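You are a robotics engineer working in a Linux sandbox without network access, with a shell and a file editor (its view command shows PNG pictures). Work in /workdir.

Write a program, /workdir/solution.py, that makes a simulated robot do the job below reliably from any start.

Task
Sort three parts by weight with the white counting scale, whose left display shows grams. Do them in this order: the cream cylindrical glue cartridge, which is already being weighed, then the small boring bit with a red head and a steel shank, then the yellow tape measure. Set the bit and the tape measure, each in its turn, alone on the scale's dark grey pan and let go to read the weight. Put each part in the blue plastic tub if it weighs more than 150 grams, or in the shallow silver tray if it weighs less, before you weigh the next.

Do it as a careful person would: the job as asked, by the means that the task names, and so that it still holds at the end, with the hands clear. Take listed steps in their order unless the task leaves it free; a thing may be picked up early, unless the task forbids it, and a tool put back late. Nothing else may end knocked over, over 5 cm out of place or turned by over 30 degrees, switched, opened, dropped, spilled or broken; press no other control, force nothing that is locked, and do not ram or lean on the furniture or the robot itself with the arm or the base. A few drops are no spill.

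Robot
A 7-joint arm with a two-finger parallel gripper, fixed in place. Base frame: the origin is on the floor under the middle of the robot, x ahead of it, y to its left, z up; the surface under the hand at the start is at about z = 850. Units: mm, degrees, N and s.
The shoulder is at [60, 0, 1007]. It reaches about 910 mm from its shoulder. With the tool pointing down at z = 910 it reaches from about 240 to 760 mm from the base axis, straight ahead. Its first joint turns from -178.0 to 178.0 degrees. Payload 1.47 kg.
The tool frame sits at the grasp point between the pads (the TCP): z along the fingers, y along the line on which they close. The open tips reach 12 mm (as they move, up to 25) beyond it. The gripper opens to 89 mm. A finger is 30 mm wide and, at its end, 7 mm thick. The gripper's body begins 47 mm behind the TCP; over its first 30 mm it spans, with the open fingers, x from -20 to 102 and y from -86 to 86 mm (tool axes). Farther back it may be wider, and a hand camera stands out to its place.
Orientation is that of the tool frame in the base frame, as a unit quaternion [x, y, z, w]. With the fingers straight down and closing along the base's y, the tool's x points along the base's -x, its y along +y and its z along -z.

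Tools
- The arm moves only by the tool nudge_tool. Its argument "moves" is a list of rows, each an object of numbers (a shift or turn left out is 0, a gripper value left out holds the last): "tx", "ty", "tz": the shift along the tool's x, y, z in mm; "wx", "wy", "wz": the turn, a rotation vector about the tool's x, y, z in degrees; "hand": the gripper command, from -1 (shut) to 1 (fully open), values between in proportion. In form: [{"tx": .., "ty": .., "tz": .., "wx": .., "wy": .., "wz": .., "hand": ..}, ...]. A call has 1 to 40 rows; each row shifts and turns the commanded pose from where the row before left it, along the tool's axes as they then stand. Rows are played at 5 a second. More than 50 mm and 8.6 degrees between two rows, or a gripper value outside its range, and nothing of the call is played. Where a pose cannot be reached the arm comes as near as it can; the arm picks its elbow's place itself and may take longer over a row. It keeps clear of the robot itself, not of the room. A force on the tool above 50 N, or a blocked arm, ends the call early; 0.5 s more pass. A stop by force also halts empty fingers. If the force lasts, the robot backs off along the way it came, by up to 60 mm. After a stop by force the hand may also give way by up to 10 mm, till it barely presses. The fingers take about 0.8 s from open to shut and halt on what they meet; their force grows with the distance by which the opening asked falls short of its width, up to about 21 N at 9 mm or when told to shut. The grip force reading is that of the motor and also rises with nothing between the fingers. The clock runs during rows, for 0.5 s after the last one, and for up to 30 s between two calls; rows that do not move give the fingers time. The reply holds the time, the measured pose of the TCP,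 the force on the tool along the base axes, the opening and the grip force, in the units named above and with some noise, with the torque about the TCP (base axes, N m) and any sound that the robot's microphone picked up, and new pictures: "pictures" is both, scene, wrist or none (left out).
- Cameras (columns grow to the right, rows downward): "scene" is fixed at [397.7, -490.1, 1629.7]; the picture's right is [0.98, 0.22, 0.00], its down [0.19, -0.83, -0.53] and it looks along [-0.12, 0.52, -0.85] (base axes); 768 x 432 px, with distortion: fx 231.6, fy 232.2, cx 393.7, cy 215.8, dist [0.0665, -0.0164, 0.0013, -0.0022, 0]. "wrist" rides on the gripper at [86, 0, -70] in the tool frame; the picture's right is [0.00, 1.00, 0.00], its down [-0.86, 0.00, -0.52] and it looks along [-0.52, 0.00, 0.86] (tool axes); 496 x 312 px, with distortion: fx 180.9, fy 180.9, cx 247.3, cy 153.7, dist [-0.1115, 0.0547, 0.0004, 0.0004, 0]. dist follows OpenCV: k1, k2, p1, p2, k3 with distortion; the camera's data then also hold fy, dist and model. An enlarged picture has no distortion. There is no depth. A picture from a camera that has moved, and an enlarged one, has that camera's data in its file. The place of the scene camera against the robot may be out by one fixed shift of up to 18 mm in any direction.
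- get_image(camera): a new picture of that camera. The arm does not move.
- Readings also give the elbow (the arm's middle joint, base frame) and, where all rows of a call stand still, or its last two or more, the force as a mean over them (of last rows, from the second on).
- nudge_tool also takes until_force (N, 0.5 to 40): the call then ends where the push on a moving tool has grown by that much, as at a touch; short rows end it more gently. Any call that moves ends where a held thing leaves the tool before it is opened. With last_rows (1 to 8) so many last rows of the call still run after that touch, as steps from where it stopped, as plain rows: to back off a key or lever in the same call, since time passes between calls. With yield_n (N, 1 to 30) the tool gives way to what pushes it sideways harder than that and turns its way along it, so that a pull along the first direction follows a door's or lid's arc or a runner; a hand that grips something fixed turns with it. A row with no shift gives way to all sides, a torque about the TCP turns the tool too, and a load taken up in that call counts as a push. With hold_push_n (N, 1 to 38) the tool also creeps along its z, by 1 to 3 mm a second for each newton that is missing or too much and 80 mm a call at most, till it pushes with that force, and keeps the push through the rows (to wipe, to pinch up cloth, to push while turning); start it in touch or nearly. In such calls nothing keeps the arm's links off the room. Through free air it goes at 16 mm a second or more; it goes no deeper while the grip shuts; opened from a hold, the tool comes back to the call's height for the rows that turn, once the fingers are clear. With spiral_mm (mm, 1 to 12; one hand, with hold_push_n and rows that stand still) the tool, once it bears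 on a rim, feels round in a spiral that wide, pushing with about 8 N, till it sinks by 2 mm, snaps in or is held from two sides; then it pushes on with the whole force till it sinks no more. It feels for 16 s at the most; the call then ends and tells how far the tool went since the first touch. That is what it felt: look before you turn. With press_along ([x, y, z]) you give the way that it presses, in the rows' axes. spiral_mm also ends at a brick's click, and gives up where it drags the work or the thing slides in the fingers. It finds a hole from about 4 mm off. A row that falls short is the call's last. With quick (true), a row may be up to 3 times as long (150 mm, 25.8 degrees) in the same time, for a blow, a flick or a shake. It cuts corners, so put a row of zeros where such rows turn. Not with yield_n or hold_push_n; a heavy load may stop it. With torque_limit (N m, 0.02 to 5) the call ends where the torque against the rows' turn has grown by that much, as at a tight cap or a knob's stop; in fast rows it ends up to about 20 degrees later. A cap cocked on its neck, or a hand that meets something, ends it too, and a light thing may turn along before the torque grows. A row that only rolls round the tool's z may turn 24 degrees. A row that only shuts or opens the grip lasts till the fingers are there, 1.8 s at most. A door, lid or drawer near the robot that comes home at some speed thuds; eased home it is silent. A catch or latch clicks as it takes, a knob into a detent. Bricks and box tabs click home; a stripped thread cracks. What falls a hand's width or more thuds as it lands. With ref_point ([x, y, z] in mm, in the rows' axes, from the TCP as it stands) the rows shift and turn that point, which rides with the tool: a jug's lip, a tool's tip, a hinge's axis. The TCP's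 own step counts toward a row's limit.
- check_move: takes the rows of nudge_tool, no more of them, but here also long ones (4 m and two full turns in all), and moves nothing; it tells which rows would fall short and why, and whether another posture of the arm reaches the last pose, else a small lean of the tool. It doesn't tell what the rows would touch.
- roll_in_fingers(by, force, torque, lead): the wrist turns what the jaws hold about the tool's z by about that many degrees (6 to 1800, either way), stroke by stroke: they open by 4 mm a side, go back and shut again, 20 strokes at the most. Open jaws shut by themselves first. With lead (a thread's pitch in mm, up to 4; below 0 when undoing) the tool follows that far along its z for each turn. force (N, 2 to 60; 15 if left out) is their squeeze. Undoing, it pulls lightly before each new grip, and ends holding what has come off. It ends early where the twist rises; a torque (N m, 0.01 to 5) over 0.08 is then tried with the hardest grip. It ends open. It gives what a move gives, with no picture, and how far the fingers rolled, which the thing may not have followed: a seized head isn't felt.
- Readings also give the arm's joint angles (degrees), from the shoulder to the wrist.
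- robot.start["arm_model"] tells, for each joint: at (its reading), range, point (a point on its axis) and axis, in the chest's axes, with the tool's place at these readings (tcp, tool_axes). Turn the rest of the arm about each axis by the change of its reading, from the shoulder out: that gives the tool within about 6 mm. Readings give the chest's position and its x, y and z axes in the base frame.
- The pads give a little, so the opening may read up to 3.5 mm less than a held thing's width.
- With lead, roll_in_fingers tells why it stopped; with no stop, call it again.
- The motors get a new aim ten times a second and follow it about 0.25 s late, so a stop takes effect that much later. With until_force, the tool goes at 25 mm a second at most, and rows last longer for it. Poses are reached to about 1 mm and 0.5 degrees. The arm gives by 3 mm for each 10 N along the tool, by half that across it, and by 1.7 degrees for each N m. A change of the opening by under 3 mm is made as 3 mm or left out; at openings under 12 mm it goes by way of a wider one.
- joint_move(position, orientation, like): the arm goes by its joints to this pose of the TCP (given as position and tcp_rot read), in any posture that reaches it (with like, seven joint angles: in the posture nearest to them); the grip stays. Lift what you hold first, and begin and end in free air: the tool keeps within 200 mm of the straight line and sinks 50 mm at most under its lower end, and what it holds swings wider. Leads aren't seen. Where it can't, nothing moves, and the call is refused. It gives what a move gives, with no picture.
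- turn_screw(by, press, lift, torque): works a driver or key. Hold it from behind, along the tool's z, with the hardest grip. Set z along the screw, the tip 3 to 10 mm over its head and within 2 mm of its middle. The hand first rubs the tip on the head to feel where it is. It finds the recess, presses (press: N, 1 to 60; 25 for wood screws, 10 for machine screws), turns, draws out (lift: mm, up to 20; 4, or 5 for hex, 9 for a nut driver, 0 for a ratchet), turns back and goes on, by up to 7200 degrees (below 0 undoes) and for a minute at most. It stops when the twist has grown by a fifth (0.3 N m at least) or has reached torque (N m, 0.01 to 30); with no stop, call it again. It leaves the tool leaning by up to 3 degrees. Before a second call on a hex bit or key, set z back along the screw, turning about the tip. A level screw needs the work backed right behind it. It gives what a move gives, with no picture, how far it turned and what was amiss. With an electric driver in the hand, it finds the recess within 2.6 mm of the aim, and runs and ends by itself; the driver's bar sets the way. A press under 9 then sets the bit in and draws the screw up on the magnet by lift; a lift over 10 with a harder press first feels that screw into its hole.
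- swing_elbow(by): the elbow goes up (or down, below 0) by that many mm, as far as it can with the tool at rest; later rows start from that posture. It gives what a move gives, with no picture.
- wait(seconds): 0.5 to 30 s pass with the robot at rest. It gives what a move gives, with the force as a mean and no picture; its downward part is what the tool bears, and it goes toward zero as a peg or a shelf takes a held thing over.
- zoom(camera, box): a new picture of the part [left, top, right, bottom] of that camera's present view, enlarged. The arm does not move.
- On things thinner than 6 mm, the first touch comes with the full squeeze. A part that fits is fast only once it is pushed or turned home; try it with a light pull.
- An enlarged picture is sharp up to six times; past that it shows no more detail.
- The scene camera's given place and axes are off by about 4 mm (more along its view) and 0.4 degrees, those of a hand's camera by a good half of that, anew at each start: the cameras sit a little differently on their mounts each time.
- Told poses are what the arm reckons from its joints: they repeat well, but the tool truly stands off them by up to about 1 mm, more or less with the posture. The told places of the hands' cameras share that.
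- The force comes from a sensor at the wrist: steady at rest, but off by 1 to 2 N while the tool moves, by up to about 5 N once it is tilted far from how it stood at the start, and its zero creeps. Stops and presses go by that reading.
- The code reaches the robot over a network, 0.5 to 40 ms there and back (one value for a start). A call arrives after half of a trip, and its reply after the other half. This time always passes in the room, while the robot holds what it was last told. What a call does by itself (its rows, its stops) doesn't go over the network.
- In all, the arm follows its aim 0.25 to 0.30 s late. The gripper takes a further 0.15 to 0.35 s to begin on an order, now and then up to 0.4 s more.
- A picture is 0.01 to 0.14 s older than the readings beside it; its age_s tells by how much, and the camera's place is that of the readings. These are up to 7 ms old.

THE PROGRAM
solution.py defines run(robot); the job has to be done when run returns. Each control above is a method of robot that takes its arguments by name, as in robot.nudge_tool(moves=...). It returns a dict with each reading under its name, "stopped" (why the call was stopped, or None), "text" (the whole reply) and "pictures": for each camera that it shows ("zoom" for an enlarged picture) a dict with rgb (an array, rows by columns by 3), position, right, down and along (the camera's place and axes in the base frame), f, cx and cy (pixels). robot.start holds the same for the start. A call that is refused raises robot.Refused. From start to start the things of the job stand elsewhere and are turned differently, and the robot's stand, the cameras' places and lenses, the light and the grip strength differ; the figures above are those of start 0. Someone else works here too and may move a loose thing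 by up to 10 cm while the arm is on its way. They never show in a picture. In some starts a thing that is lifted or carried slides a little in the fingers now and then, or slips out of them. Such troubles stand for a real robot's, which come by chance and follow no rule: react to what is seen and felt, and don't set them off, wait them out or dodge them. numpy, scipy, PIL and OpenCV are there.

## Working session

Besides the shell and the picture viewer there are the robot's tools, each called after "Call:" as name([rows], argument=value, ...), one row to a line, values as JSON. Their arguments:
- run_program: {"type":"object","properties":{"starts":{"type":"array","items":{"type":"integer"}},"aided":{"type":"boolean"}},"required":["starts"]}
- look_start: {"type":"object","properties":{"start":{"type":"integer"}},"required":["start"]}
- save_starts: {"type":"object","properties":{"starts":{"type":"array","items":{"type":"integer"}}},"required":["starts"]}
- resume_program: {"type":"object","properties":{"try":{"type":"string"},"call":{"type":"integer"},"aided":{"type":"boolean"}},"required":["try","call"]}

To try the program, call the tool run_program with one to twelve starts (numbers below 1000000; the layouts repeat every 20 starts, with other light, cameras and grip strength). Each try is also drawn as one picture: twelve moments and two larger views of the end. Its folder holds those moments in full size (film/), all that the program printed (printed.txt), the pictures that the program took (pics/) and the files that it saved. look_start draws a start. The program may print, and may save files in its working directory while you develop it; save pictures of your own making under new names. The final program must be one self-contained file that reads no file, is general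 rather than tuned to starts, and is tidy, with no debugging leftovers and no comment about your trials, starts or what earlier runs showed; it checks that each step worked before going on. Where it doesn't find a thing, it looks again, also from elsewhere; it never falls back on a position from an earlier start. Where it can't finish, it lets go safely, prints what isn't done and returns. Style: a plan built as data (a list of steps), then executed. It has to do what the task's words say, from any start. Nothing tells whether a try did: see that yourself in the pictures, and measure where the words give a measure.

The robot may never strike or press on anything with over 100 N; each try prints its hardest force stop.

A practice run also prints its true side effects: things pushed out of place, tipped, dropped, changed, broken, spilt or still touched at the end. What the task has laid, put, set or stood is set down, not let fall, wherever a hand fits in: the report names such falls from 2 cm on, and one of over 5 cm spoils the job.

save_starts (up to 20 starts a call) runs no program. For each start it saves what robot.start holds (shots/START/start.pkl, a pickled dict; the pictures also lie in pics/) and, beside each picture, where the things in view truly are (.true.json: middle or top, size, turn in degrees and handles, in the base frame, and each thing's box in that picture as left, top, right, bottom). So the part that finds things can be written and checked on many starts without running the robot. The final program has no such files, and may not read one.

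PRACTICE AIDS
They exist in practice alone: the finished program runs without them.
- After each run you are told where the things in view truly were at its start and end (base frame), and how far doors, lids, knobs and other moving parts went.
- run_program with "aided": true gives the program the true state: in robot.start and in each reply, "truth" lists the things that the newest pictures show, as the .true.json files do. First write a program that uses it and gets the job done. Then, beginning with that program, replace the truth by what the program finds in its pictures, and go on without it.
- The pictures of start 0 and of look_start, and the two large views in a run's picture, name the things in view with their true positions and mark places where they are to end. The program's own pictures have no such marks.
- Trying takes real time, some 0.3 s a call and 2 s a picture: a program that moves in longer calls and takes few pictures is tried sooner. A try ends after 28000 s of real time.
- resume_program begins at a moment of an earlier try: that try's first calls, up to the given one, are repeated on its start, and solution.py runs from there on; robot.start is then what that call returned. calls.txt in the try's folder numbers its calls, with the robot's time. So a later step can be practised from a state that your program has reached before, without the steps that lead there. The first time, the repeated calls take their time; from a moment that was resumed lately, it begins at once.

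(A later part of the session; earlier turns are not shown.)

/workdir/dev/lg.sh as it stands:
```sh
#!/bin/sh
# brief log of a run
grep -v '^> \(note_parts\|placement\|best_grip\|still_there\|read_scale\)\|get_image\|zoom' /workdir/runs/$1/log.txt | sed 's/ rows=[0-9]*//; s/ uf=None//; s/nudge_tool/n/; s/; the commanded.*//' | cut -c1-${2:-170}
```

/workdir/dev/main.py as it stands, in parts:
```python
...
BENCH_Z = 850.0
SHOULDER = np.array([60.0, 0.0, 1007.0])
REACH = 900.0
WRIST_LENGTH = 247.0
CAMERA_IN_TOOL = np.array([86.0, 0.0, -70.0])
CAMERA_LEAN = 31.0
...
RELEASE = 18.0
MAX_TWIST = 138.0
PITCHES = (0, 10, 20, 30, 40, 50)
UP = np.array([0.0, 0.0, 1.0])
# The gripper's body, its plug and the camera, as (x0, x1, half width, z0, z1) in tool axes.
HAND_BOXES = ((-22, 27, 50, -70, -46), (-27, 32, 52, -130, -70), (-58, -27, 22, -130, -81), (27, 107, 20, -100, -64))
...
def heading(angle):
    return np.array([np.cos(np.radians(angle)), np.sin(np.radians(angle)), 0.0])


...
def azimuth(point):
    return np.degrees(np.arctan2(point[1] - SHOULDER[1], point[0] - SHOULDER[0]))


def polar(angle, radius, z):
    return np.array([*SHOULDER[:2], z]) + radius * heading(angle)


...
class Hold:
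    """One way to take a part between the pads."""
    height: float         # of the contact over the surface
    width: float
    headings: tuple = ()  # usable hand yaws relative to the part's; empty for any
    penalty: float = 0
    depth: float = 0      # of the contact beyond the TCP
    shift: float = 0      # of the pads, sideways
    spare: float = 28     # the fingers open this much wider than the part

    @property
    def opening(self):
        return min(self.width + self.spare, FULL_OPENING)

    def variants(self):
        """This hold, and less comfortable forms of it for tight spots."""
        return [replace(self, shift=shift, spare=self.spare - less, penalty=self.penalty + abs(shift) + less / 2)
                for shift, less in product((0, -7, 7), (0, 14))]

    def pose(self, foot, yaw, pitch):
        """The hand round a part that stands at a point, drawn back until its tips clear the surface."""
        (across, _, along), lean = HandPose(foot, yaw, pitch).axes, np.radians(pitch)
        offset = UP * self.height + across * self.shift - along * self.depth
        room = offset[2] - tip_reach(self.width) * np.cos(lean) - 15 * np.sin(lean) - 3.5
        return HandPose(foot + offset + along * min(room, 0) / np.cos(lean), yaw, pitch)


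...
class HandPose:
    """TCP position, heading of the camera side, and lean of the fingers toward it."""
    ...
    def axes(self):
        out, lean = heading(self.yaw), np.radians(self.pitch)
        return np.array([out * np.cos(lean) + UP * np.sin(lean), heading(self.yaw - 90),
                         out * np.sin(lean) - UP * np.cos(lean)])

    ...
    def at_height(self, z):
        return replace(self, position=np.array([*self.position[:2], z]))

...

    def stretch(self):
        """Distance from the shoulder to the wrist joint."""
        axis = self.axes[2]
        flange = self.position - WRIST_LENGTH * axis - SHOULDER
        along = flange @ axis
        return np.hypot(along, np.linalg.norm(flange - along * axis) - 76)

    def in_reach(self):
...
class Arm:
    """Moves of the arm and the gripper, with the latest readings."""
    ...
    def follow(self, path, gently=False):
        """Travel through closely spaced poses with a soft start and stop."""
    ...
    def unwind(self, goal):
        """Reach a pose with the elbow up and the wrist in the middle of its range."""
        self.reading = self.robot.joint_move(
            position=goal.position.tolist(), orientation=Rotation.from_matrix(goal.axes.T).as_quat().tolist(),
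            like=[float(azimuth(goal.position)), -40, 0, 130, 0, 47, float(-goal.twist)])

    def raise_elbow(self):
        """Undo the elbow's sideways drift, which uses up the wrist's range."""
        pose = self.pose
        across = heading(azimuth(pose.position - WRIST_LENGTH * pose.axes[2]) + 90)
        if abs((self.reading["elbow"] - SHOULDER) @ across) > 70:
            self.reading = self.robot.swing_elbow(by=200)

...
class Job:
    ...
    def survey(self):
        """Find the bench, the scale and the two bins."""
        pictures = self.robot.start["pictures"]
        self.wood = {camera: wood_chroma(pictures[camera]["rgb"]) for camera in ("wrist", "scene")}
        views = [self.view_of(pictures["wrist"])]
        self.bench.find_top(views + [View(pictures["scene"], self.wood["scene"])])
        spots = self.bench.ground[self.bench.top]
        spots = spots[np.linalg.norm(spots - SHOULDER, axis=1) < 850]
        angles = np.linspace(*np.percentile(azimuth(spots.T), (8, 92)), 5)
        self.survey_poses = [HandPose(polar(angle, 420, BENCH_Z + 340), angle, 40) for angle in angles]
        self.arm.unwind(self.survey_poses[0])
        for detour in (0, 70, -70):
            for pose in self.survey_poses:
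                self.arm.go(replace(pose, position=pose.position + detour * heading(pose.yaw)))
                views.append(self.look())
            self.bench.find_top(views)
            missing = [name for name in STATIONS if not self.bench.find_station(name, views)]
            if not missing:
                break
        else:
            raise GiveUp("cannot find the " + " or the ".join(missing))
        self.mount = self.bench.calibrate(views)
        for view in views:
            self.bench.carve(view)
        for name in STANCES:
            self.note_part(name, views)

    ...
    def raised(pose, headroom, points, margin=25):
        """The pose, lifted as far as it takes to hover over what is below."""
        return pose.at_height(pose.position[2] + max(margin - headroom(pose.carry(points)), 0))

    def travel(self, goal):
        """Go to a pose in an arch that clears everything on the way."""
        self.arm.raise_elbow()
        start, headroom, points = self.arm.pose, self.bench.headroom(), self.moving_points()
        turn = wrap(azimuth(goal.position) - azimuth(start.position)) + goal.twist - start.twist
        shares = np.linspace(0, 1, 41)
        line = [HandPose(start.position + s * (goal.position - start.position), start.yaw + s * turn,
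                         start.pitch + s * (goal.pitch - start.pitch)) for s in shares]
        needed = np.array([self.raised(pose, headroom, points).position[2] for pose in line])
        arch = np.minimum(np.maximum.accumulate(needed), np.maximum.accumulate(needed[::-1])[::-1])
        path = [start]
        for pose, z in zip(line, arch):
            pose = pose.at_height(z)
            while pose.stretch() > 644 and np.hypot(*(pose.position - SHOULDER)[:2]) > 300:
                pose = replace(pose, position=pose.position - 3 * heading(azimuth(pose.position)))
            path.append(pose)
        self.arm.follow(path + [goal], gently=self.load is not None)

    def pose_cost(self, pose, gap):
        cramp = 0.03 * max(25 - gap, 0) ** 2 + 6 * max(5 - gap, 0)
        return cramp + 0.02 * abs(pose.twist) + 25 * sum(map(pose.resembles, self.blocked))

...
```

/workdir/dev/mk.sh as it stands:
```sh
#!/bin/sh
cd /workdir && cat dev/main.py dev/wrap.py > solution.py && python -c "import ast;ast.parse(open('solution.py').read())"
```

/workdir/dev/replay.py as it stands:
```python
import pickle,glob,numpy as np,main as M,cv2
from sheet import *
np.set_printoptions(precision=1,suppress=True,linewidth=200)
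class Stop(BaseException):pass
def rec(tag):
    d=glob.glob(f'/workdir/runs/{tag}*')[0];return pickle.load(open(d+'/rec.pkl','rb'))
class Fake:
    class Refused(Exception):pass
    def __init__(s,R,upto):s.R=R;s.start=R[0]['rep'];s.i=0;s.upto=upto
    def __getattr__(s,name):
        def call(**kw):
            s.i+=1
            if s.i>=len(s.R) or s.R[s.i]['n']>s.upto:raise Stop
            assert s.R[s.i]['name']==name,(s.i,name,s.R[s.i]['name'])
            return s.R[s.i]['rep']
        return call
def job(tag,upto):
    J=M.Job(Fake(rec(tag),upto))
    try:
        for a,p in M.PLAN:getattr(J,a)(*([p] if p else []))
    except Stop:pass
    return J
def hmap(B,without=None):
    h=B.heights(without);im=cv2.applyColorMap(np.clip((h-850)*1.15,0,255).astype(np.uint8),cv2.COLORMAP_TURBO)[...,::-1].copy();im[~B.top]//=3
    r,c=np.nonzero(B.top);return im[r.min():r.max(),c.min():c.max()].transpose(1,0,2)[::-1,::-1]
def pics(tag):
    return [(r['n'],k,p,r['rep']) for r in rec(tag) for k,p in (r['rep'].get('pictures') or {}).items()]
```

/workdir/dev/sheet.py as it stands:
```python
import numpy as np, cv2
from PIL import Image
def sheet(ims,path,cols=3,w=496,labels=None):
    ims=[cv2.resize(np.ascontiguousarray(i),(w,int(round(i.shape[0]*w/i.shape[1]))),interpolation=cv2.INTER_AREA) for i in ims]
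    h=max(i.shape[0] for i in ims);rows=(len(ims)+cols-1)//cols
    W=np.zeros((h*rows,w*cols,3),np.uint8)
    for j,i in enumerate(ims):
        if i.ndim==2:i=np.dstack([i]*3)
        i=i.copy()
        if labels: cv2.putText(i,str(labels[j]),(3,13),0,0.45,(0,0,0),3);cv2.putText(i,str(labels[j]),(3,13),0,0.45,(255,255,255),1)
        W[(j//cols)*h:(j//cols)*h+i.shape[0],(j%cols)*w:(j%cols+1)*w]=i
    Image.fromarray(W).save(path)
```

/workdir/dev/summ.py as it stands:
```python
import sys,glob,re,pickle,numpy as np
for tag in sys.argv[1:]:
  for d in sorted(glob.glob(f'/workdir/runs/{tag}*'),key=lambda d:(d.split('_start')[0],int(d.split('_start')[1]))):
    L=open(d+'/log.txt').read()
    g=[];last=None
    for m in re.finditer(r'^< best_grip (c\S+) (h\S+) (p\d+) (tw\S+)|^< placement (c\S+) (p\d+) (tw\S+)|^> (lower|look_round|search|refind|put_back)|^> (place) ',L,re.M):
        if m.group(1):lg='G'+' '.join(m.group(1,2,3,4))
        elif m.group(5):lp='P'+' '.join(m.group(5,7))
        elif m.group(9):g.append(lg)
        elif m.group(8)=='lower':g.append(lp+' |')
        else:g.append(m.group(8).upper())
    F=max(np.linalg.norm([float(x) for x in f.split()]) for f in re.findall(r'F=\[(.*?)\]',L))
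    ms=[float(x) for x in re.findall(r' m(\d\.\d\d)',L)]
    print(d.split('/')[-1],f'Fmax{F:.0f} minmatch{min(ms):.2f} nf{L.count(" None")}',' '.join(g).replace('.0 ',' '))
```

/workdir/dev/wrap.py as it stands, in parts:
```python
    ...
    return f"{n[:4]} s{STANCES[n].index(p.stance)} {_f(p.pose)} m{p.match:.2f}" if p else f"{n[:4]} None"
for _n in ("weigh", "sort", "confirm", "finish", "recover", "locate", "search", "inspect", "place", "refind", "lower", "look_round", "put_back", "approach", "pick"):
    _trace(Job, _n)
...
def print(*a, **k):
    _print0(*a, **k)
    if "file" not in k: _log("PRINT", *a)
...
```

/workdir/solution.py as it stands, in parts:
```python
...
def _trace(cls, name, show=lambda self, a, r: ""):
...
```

```bash
cd /workdir/dev; python3 - <<'E'
s=open('main.py').read()
def rep(a,b,n=1):
    global s
    assert s.count(a)==n,(a,s.count(a))
    s=s.replace(a,b)
rep('''    def stretch(self):
        """Distance from the shoulder to the wrist joint."""
        axis = self.axes[2]
        flange = self.position - WRIST_LENGTH * axis - SHOULDER
        along = flange @ axis
        return np.hypot(along, np.linalg.norm(flange - along * axis) - 76)
''','''    def wrist(self):
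        """The wrist joint, as seen from the shoulder."""
        axis = self.axes[2]
        flange = self.position - WRIST_LENGTH * axis - SHOULDER
        outward = flange - (flange @ axis) * axis
        return flange - WRIST_OFFSET * outward / max(np.linalg.norm(outward), 1)

    def stretch(self):
        return np.linalg.norm(self.wrist())

    def droop(self):
        """How far the hand points below the forearm when the elbow is up; near zero the wrist may flip over."""
        wrist, stretch = self.wrist(), self.stretch()
        opposite = np.arccos(np.clip((stretch ** 2 + FOREARM ** 2 - UPPER_ARM ** 2) / (2 * stretch * FOREARM), -1, 1))
        slope = np.arcsin(wrist[2] / stretch) - opposite - np.radians(FOREARM_CRANK)
        below = np.sin(slope) * heading(azimuth(SHOULDER + wrist)) - np.cos(slope) * UP
        return np.degrees(np.arcsin(below @ self.axes[2]))
''')
rep('''WRIST_LENGTH = 247.0
''','''UPPER_ARM, FOREARM, FOREARM_CRANK = 298.0, 351.0, 12.7
WRIST_LENGTH, WRIST_OFFSET = 247.0, 76.0
''')
open('main.py','w').write(s)
E
python3 - <<'E'
import sys; sys.path.insert(0,'/workdir/dev')
from replay import *
rows=[]
for d in sorted(glob.glob('/workdir/runs/01[2-7]*')):
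    R=pickle.load(open(d+'/rec.pkl','rb'))
    A=M.Arm(Fake(R,0));first=True
    for r in R[2:]:
        if 'joint angles' in r['rep'] and r['name']=='nudge_tool':
            A.reading=r['rep'];p=A.pose;j=r['rep']['joint angles']
            if abs(j[4])>100 and first: print('FLIP',d[-11:],r['n'],np.round(j),round(p.droop()),round(p.pitch),round(p.twist));first=False
            if d.endswith('85') and r['n']>110:break
            rows.append((p.droop(),j[5],j[4],j[2],p.pitch,p.twist))
a=np.array(rows)
for lo in range(-10,90,5):
    m=(a[:,0]>=lo)&(a[:,0]<lo+5)
    if m.any():print(lo,m.sum(),'j6',np.percentile(a[m,1],[0,10,50,90,100]),'|j5|',np.percentile(abs(a[m,2]),[50,90,100]),'pitch',np.percentile(a[m,4],[0,50,100]))
E
```

```text
FLIP 012_start45 102 [  18.    3.    7.  122.  132.   -9. -127.] -13 49 0
FLIP 014_start59 121 [  78.  -27.  -72.  135. -104.   13.   82.] -14 55 0
FLIP 016_start65 158 [  48.    4.  -27.  120.  151.   -7. -146.] -16 50 0
FLIP 017_start85 110 [  40.    4.  -18.  121.  146.   -8. -140.] -15 50 0
-10 20 j6 [-8.3 -6.9  5.  17.4 17.9] |j5| [72.4 86.7 86.9] pitch [40.  49.8 50.4]
-5 44 j6 [-4.2 -3.1 18.5 26.8 28.5] |j5| [77.8 81.4 82.6] pitch [39.9 49.9 50.3]
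0 13 j6 [ 1.4  1.8  4.  11.2 27.6] |j5| [31.  53.7 75.5] pitch [39.6 40.  49.9]
5 12 j6 [ 6.   6.1  8.8 18.6 19.7] |j5| [ 3.8 46.8 51.5] pitch [30.3 39.8 40.2]
10 24 j6 [11.2 12.  14.8 16.2 16.4] |j5| [ 2.8 31.  34.1] pitch [39.6 40.1 45.5]
15 13 j6 [15.  19.5 24.6 26.  26.4] |j5| [13.8 36.2 36.4] pitch [30.  39.7 40.1]
20 18 j6 [21.7 22.4 24.9 28.2 28.8] |j5| [19.1 32.3 33.1] pitch [19.5 30.1 40.4]
25 41 j6 [25.2 26.4 29.9 32.9 44.8] |j5| [20.1 32.7 49. ] pitch [19.5 29.9 40.3]
30 477 j6 [30.  31.3 33.1 34.8 62.3] |j5| [ 2.8 16.8 48.6] pitch [ 9.8 25.  45.4]
35 196 j6 [35.  35.8 37.6 40.5 87.8] |j5| [ 6.8 22.6 70.7] pitch [ 9.8 25.  45.3]
40 257 j6 [40.6 42.7 44.2 46.6 58.2] |j5| [ 3.6 25.1 54. ] pitch [ 0.4 25.  35.4]
45 885 j6 [44.9 46.2 48.1 53.6 72.8] |j5| [ 7.2 29.9 56.9] pitch [-0.4 25.1 50. ]
50 267 j6 [49.9 50.9 53.8 57.9 69.5] |j5| [ 6.3 18.3 34.3] pitch [-0.6 15.  50.3]
55 627 j6 [ 55.1  56.   58.2  60.2 115.6] |j5| [ 5.6 18.  56.5] pitch [-0.5 10.2 50.2]
60 492 j6 [60.2 61.5 64.2 75.1 86.1] |j5| [ 8.9 24.9 41.3] pitch [-0.5 10.  25.5]
65 545 j6 [ 64.8  66.1  68.6  76.6 106.5] |j5| [ 6.2 22.8 41.6] pitch [-0.5  0.1 30.1]
70 579 j6 [69.9 71.3 73.5 77.2 87.7] |j5| [ 8.7 24.8 37.9] pitch [-0.5  0.1 10.6]
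75 653 j6 [74.9 76.  78.8 84.4 92.6] |j5| [ 7.6 22.4 39.3] pitch [-0.4  0.1 10.4]
80 179 j6 [80.  80.9 83.6 85.6 88.1] |j5| [ 7.2 18.9 29.6] pitch [-0.4  0.  10.1]
85 45 j6 [85.1 86.5 89.7 92.5 97.5] |j5| [ 6.9 27.2 40.7] pitch [-0.5  0.   0.4]
```

```bash
cd /workdir/dev; python3 - <<'E'
s=open('main.py').read()
def rep(a,b,n=1):
    global s
    assert s.count(a)==n,(a,s.count(a))
    s=s.replace(a,b)
rep('''MAX_TWIST = 138.0
''','''MAX_TWIST = 138.0
MIN_DROOP = 12.0
FREE_Z = BENCH_Z + 340
''')
rep('''polar(angle, 420, BENCH_Z + 340)''','''polar(angle, 420, FREE_Z)''')
rep('''        return cramp + 0.02 * abs(pose.twist) + 25 * sum(map(pose.resembles, self.blocked))''',
'''        strain = 0.02 * abs(pose.twist) + 0.7 * max(MIN_DROOP - pose.droop(), 0)
        return cramp + strain + 25 * sum(map(pose.resembles, self.blocked))''')
rep('''        self.arm.raise_elbow()
        start, headroom''','''        if self.arm.wrist_flipped and not self.load:
            self.unflip()
        self.arm.raise_elbow()
        start, headroom''')
rep('''        needed = np.array([self.raised(pose, headroom, points).position[2] for pose in line])
''','''        needed = np.array([self.raised(pose, headroom, points).position[2] for pose in line])
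        least_droop = min(start.droop(), goal.droop(), MIN_DROOP) - 3
        for index, pose in enumerate(line):
            while needed[index] < FREE_Z and pose.at_height(needed[index]).droop() < least_droop:
                needed[index] += 10
''')
rep('''    def pose_cost(self, pose, gap):''','''    def unflip(self):
        """Turn the wrist back to its usual side, high above the bench."""
        pose = self.arm.pose
        angle = azimuth(pose.position)
        above = HandPose(polar(angle, 420, FREE_Z), pose.yaw, 40)
        try:
            self.arm.follow([pose, pose.at_height(pose.position[2] + 60), above])
        except Setback:
            if self.arm.pose.position[2] < FREE_Z - 80:
                raise
        self.arm.unwind(replace(above, yaw=angle))

    def pose_cost(self, pose, gap):''')
rep('''    @property
    def rotation(self):''','''    @property
    def wrist_flipped(self):
        return abs(self.reading["joint angles"][4]) > 110

    @property
    def rotation(self):''')
open('main.py','w').write(s)
E
sh mk.sh
cat > flip.py <<'E'


# ---- dev: provoke the wrist flip
MIN_DROOP = -90.0
_trace(Job, "unflip")
E
cat flip.py >> ../solution.py
```

```text
(no output)
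```

Call:
run_program(starts=[85,45], aided=true)

```text
start 85: the program ran to its end; ended at 305 s after 163 calls; force stops 0; side effects: none; picture: runs/018_start85/film.png
truly, at the start (base frame, mm): glue cartridge middle [543.0, 112.0, 966.0], turned -134.0 degrees; picking tub middle [620.0, -130.0, 885.0], turned -180.0 degrees; hinge boring bit middle [429.0, 454.0, 881.0], turned -177.0 degrees; scale pan top [640.0, 150.0, 936.0], turned -90.0 degrees; drip tray middle [526.0, -430.0, 870.0], turned 50.0 degrees; tape measure middle [337.0, -1.0, 867.0], turned -58.0 degrees; piece weight dial middle [388.0, 50.0, 895.0], turned to -0.0 degrees (shut -60.0, open 60.0); tare button middle [440.0, 240.0, 944.0], slid to -0.0 (shut 0.0, open 4.0); scale pan middle [640.0, 150.0, 930.0], slid to 0.2 (shut -2.0, open 8.0); counting scale middle [600.0, 150.0, 894.0], turned -90.0 degrees
truly, at the end (base frame, mm): glue cartridge middle [570.0, -129.0, 884.0], turned -175.0 degrees; picking tub middle [620.0, -130.0, 885.0], turned -180.0 degrees; hinge boring bit middle [526.0, -430.0, 885.0], turned 79.0 degrees; scale pan top [640.0, 150.0, 936.0], turned -90.0 degrees; drip tray middle [526.0, -430.0, 870.0], turned 50.0 degrees; tape measure middle [661.0, -129.0, 871.0], turned 44.0 degrees; piece weight dial middle [388.0, 50.0, 895.0], turned to -0.0 degrees (shut -60.0, open 60.0)
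truly, parts that move: piece weight dial turns from -60 (shut) to 60 (open) degrees: -0 at the start, -0 to -0 on the way, -0 at the end; tare button slides from 0 (shut) to 4 (open) mm: -0 at the start, -0 to -0 on the way, -0 at the end; scale pan slides from -2 (shut) to 8 (open) mm: 0.2 at the start, -0 to 0.2 on the way, -0 at the end; print button slides from 0 (shut) to 4 (open) mm: -0 at the start, -0 to -0 on the way, -0 at the end; printer lid turns from 0 (shut) to 95 (open) degrees: -0 at the start, -0 to -0 on the way, -0 at the end; third bottom right small parts cabinet drawer slides from 0 (shut) to 125 (open) mm: 0 at the start, 0 to 0 on the way, 0 at the end; gauge plunger slides from 0 (shut) to 45 (open) mm: -0 at the start, -0 to -0 on the way, -0 at the end; third bottom third small parts cabinet drawer slides from 0 (shut) to 125 (open) mm: 0 at the start, 0 to 0 on the way, 0 at the end
glue cartridge: 197 g, for the tub
boring bit: 90 g, for the tray
tape measure: 200 g, for the tub

start 45: the program ran to its end; ended at 348 s after 187 calls; force stops 0; side effects: none; picture: runs/018_start45/film.png
truly, at the start (base frame, mm): glue cartridge middle [543.0, 112.0, 966.0], turned -134.0 degrees; picking tub middle [620.0, -130.0, 885.0], turned 180.0 degrees; hinge boring bit middle [429.0, 454.0, 881.0], turned -177.0 degrees; scale pan top [640.0, 150.0, 936.0], turned -90.0 degrees; drip tray middle [526.0, -430.0, 870.0], turned 50.0 degrees; tape measure middle [337.0, -1.0, 867.0], turned -58.0 degrees; piece weight dial middle [388.0, 50.0, 895.0], turned to -0.0 degrees (shut -60.0, open 60.0); tare button middle [440.0, 240.0, 944.0], slid to -0.0 (shut 0.0, open 4.0); scale pan middle [640.0, 150.0, 930.0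], slid to 0.2 (shut -2.0, open 8.0); counting scale middle [600.0, 150.0, 894.0], turned -90.0 degrees
truly, at the end (base frame, mm): glue cartridge middle [572.0, -128.0, 884.0], turned -174.0 degrees; picking tub middle [620.0, -130.0, 885.0], turned -180.0 degrees; hinge boring bit middle [527.0, -431.0, 885.0], turned 95.0 degrees; scale pan top [640.0, 150.0, 936.0], turned -90.0 degrees; drip tray middle [526.0, -430.0, 870.0], turned 50.0 degrees; tape measure middle [671.0, -127.0, 871.0], turned -59.0 degrees; piece weight dial middle [388.0, 50.0, 895.0], turned to -0.0 degrees (shut -60.0, open 60.0)
truly, parts that move: piece weight dial turns from -60 (shut) to 60 (open) degrees: -0 at the start, -0 to -0 on the way, -0 at the end; tare button slides from 0 (shut) to 4 (open) mm: -0 at the start, -0 to -0 on the way, -0 at the end; scale pan slides from -2 (shut) to 8 (open) mm: 0.2 at the start, -0 to 0.4 on the way, -0 at the end; print button slides from 0 (shut) to 4 (open) mm: -0 at the start, -0 to -0 on the way, -0 at the end; repair wax stick drawer slides from 0 (shut) to 440 (open) mm: 0 at the start, 0 to 0 on the way, 0 at the end; printer lid turns from 0 (shut) to 95 (open) degrees: -0 at the start, -0 to -0 on the way, -0 at the end; third bottom right small parts cabinet drawer slides from 0 (shut) to 125 (open) mm: 0 at the start, 0 to 0 on the way, 0 at the end
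glue cartridge: 197 g, for the tub
the glue cartridge fell out of the fingers
trying again: stopped in row 6: the held thing left the tool; the commanded pose is now the measured one
boring bit: 90 g, for the tray
tape measure: 200 g, for the tub
the tape measure fell out of the fingers
trying again: stopped in row 5: the held thing left the tool; the commanded pose is now the measured one
```

```bash
cd /workdir/dev; for s in 85 45; do sh lg.sh 018_start$s 170 | grep -B9 -A9 "unflip"; echo; grep cpu ../runs/018_start$s/log.txt; done; python3 summ.py 018
```

```text
cpu 29.4
< placement c0.0 p50 tw0 [586.7 147.9 963. ] hover1008
   #115 swing_elbow t=217.2 p=[333.1 -12.  957.8] w=68.8 F=[-0.6  0.2 -2. ] j=[-11, -28, -25, 152, 34, 78, -126]  
   #116 n t=221.8 p=[ 586.4  147.9 1007.7] w=68.8 F=[-0.4 -0.  -2.3] j=[-9, -6, 33, 139, 53, -5, -45]  
> lower 
   #117 n uf=2.5 t=225.4 p=[584.  153.4 963.6] w=68.8 F=[-0.8 -0.4  2.3] j=[26, 4, 0, 122, 132, -8, -127] stopped in row 15: the force on the tool changed by as much as w
   #118 n t=227.7 p=[584.  153.4 963.8] w=87.1 F=[-0.4  0.3 -0.6] j=[25, 4, 0, 122, 132, -9, -126]  
   #119 n t=229.9 p=[ 586.   148.2 1014.4] w=87.1 F=[-0.4 -0.5 -0.4] j=[-42, 3, 63, 113, 157, -17, -157]  
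   #120 n t=230.7 p=[ 586.1  148.3 1014.4] w=87.1 F=[-0.6 -0.1 -0.7] j=[-42, 3, 63, 113, 157, -17, -157]  
> locate tape measure
> unflip 
   #121 n t=233.3 p=[ 464.   113.3 1189.7] w=87.1 F=[-0.6  0.2 -0.5] j=[-89, 24, 134, 97, 143, -65, -149]  
   #122 joint_move t=240.9 p=[ 464.1  114.2 1189.7] w=87.1 F=[-0.7  0.4 -0.5] j=[14, -39, 1, 131, 1, 48, -1]  
   #123 n t=243.2 p=[ 536.7  133.9 1063.2] w=87.1 F=[-0.5  0.3 -0.6] j=[13, -15, 2, 126, 1, 44, -1]  
< seen v1 tape s0 [593.4 158.4 936.  240.4] m0.98
   #125 n t=247.8 p=[ 281.6  288.9 1020.9] w=87.1 F=[-0.6  0.4 -0.3] j=[12, -27, 33, 129, 15, 74, 119]  
   #128 wait t=249.1 p=[ 281.5  288.9 1020.8] w=87.1 F=[-0.5  0.4 -0.3] j=[12, -27, 33, 129, 15, 74, 119]  
< read_scale 200
> locate tape measure
   #130 swing_elbow t=250.3 p=[ 281.5  288.9 1020.9] w=87.1 F=[-0.7  0.2 -0.3] j=[22, -25, 25, 130, 11, 73, 123]  

cpu 30.3
018_start45 Fmax3 minmatch0.85 nf0 Gc0 h38/62 p0 tw0 Pc0.3 tw-14 | Gc4.5 h46/10 p30 tw0 Pc0 tw0 | Gc0 h46/10 p0 tw0 Pc0 tw0 | LOOK_ROUND Gc16 h18/65 p50 tw82 Pc0 tw0 | Gc0.9 h18/65 p0 tw-43 Pc2.3 tw44 |
018_start85 Fmax2 minmatch0.87 nf0 Gc0 h38/62 p0 tw0 Pc0.3 tw-14 | Gc3.5 h46/10 p20 tw10 Pc0 tw0 | Gc0 h46/10 p0 tw0 Pc0 tw0 | LOOK_ROUND Gc15.4 h18/65s p0 tw-133 Pc0 tw0 | Gc0.2 h18/65 p0 tw-12 Pc3.1 tw-31 |
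```

```bash
cd /workdir/dev; python3 - <<'E'
s=open('main.py').read()
def rep(a,b,n=1):
    global s
    assert s.count(a)==n,(a,s.count(a))
    s=s.replace(a,b)
rep('''        """Go to a pose in an arch that clears everything on the way."""
        if self.arm.wrist_flipped and not self.load:
            self.unflip()
        self.arm.raise_elbow()
        start, headroom''','''        """Go to a pose, with the arm in its usual posture."""
        if self.arm.wrist_flipped and not self.load:
            self.unflip()
        self.arm.raise_elbow()
        self.arch_to(goal)

    def arch_to(self, goal):
        """Move in an arch that clears everything on the way and keeps the wrist bent."""
        start, headroom''')
rep('''        pose = self.arm.pose
        angle = azimuth(pose.position)
        above = HandPose(polar(angle, 420, FREE_Z), pose.yaw, 40)
        try:
            self.arm.follow([pose, pose.at_height(pose.position[2] + 60), above])
''','''        angle = azimuth(self.arm.pose.position)
        above = HandPose(polar(angle, 420, FREE_Z), self.arm.pose.yaw, 40)
        try:
            self.arch_to(above)
''')
open('main.py','w').write(s)
E
sed -i 's/"put_back", "approach", "pick")/"put_back", "approach", "pick", "unflip")/' wrap.py; sh mk.sh
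```

```text
(no output)
```

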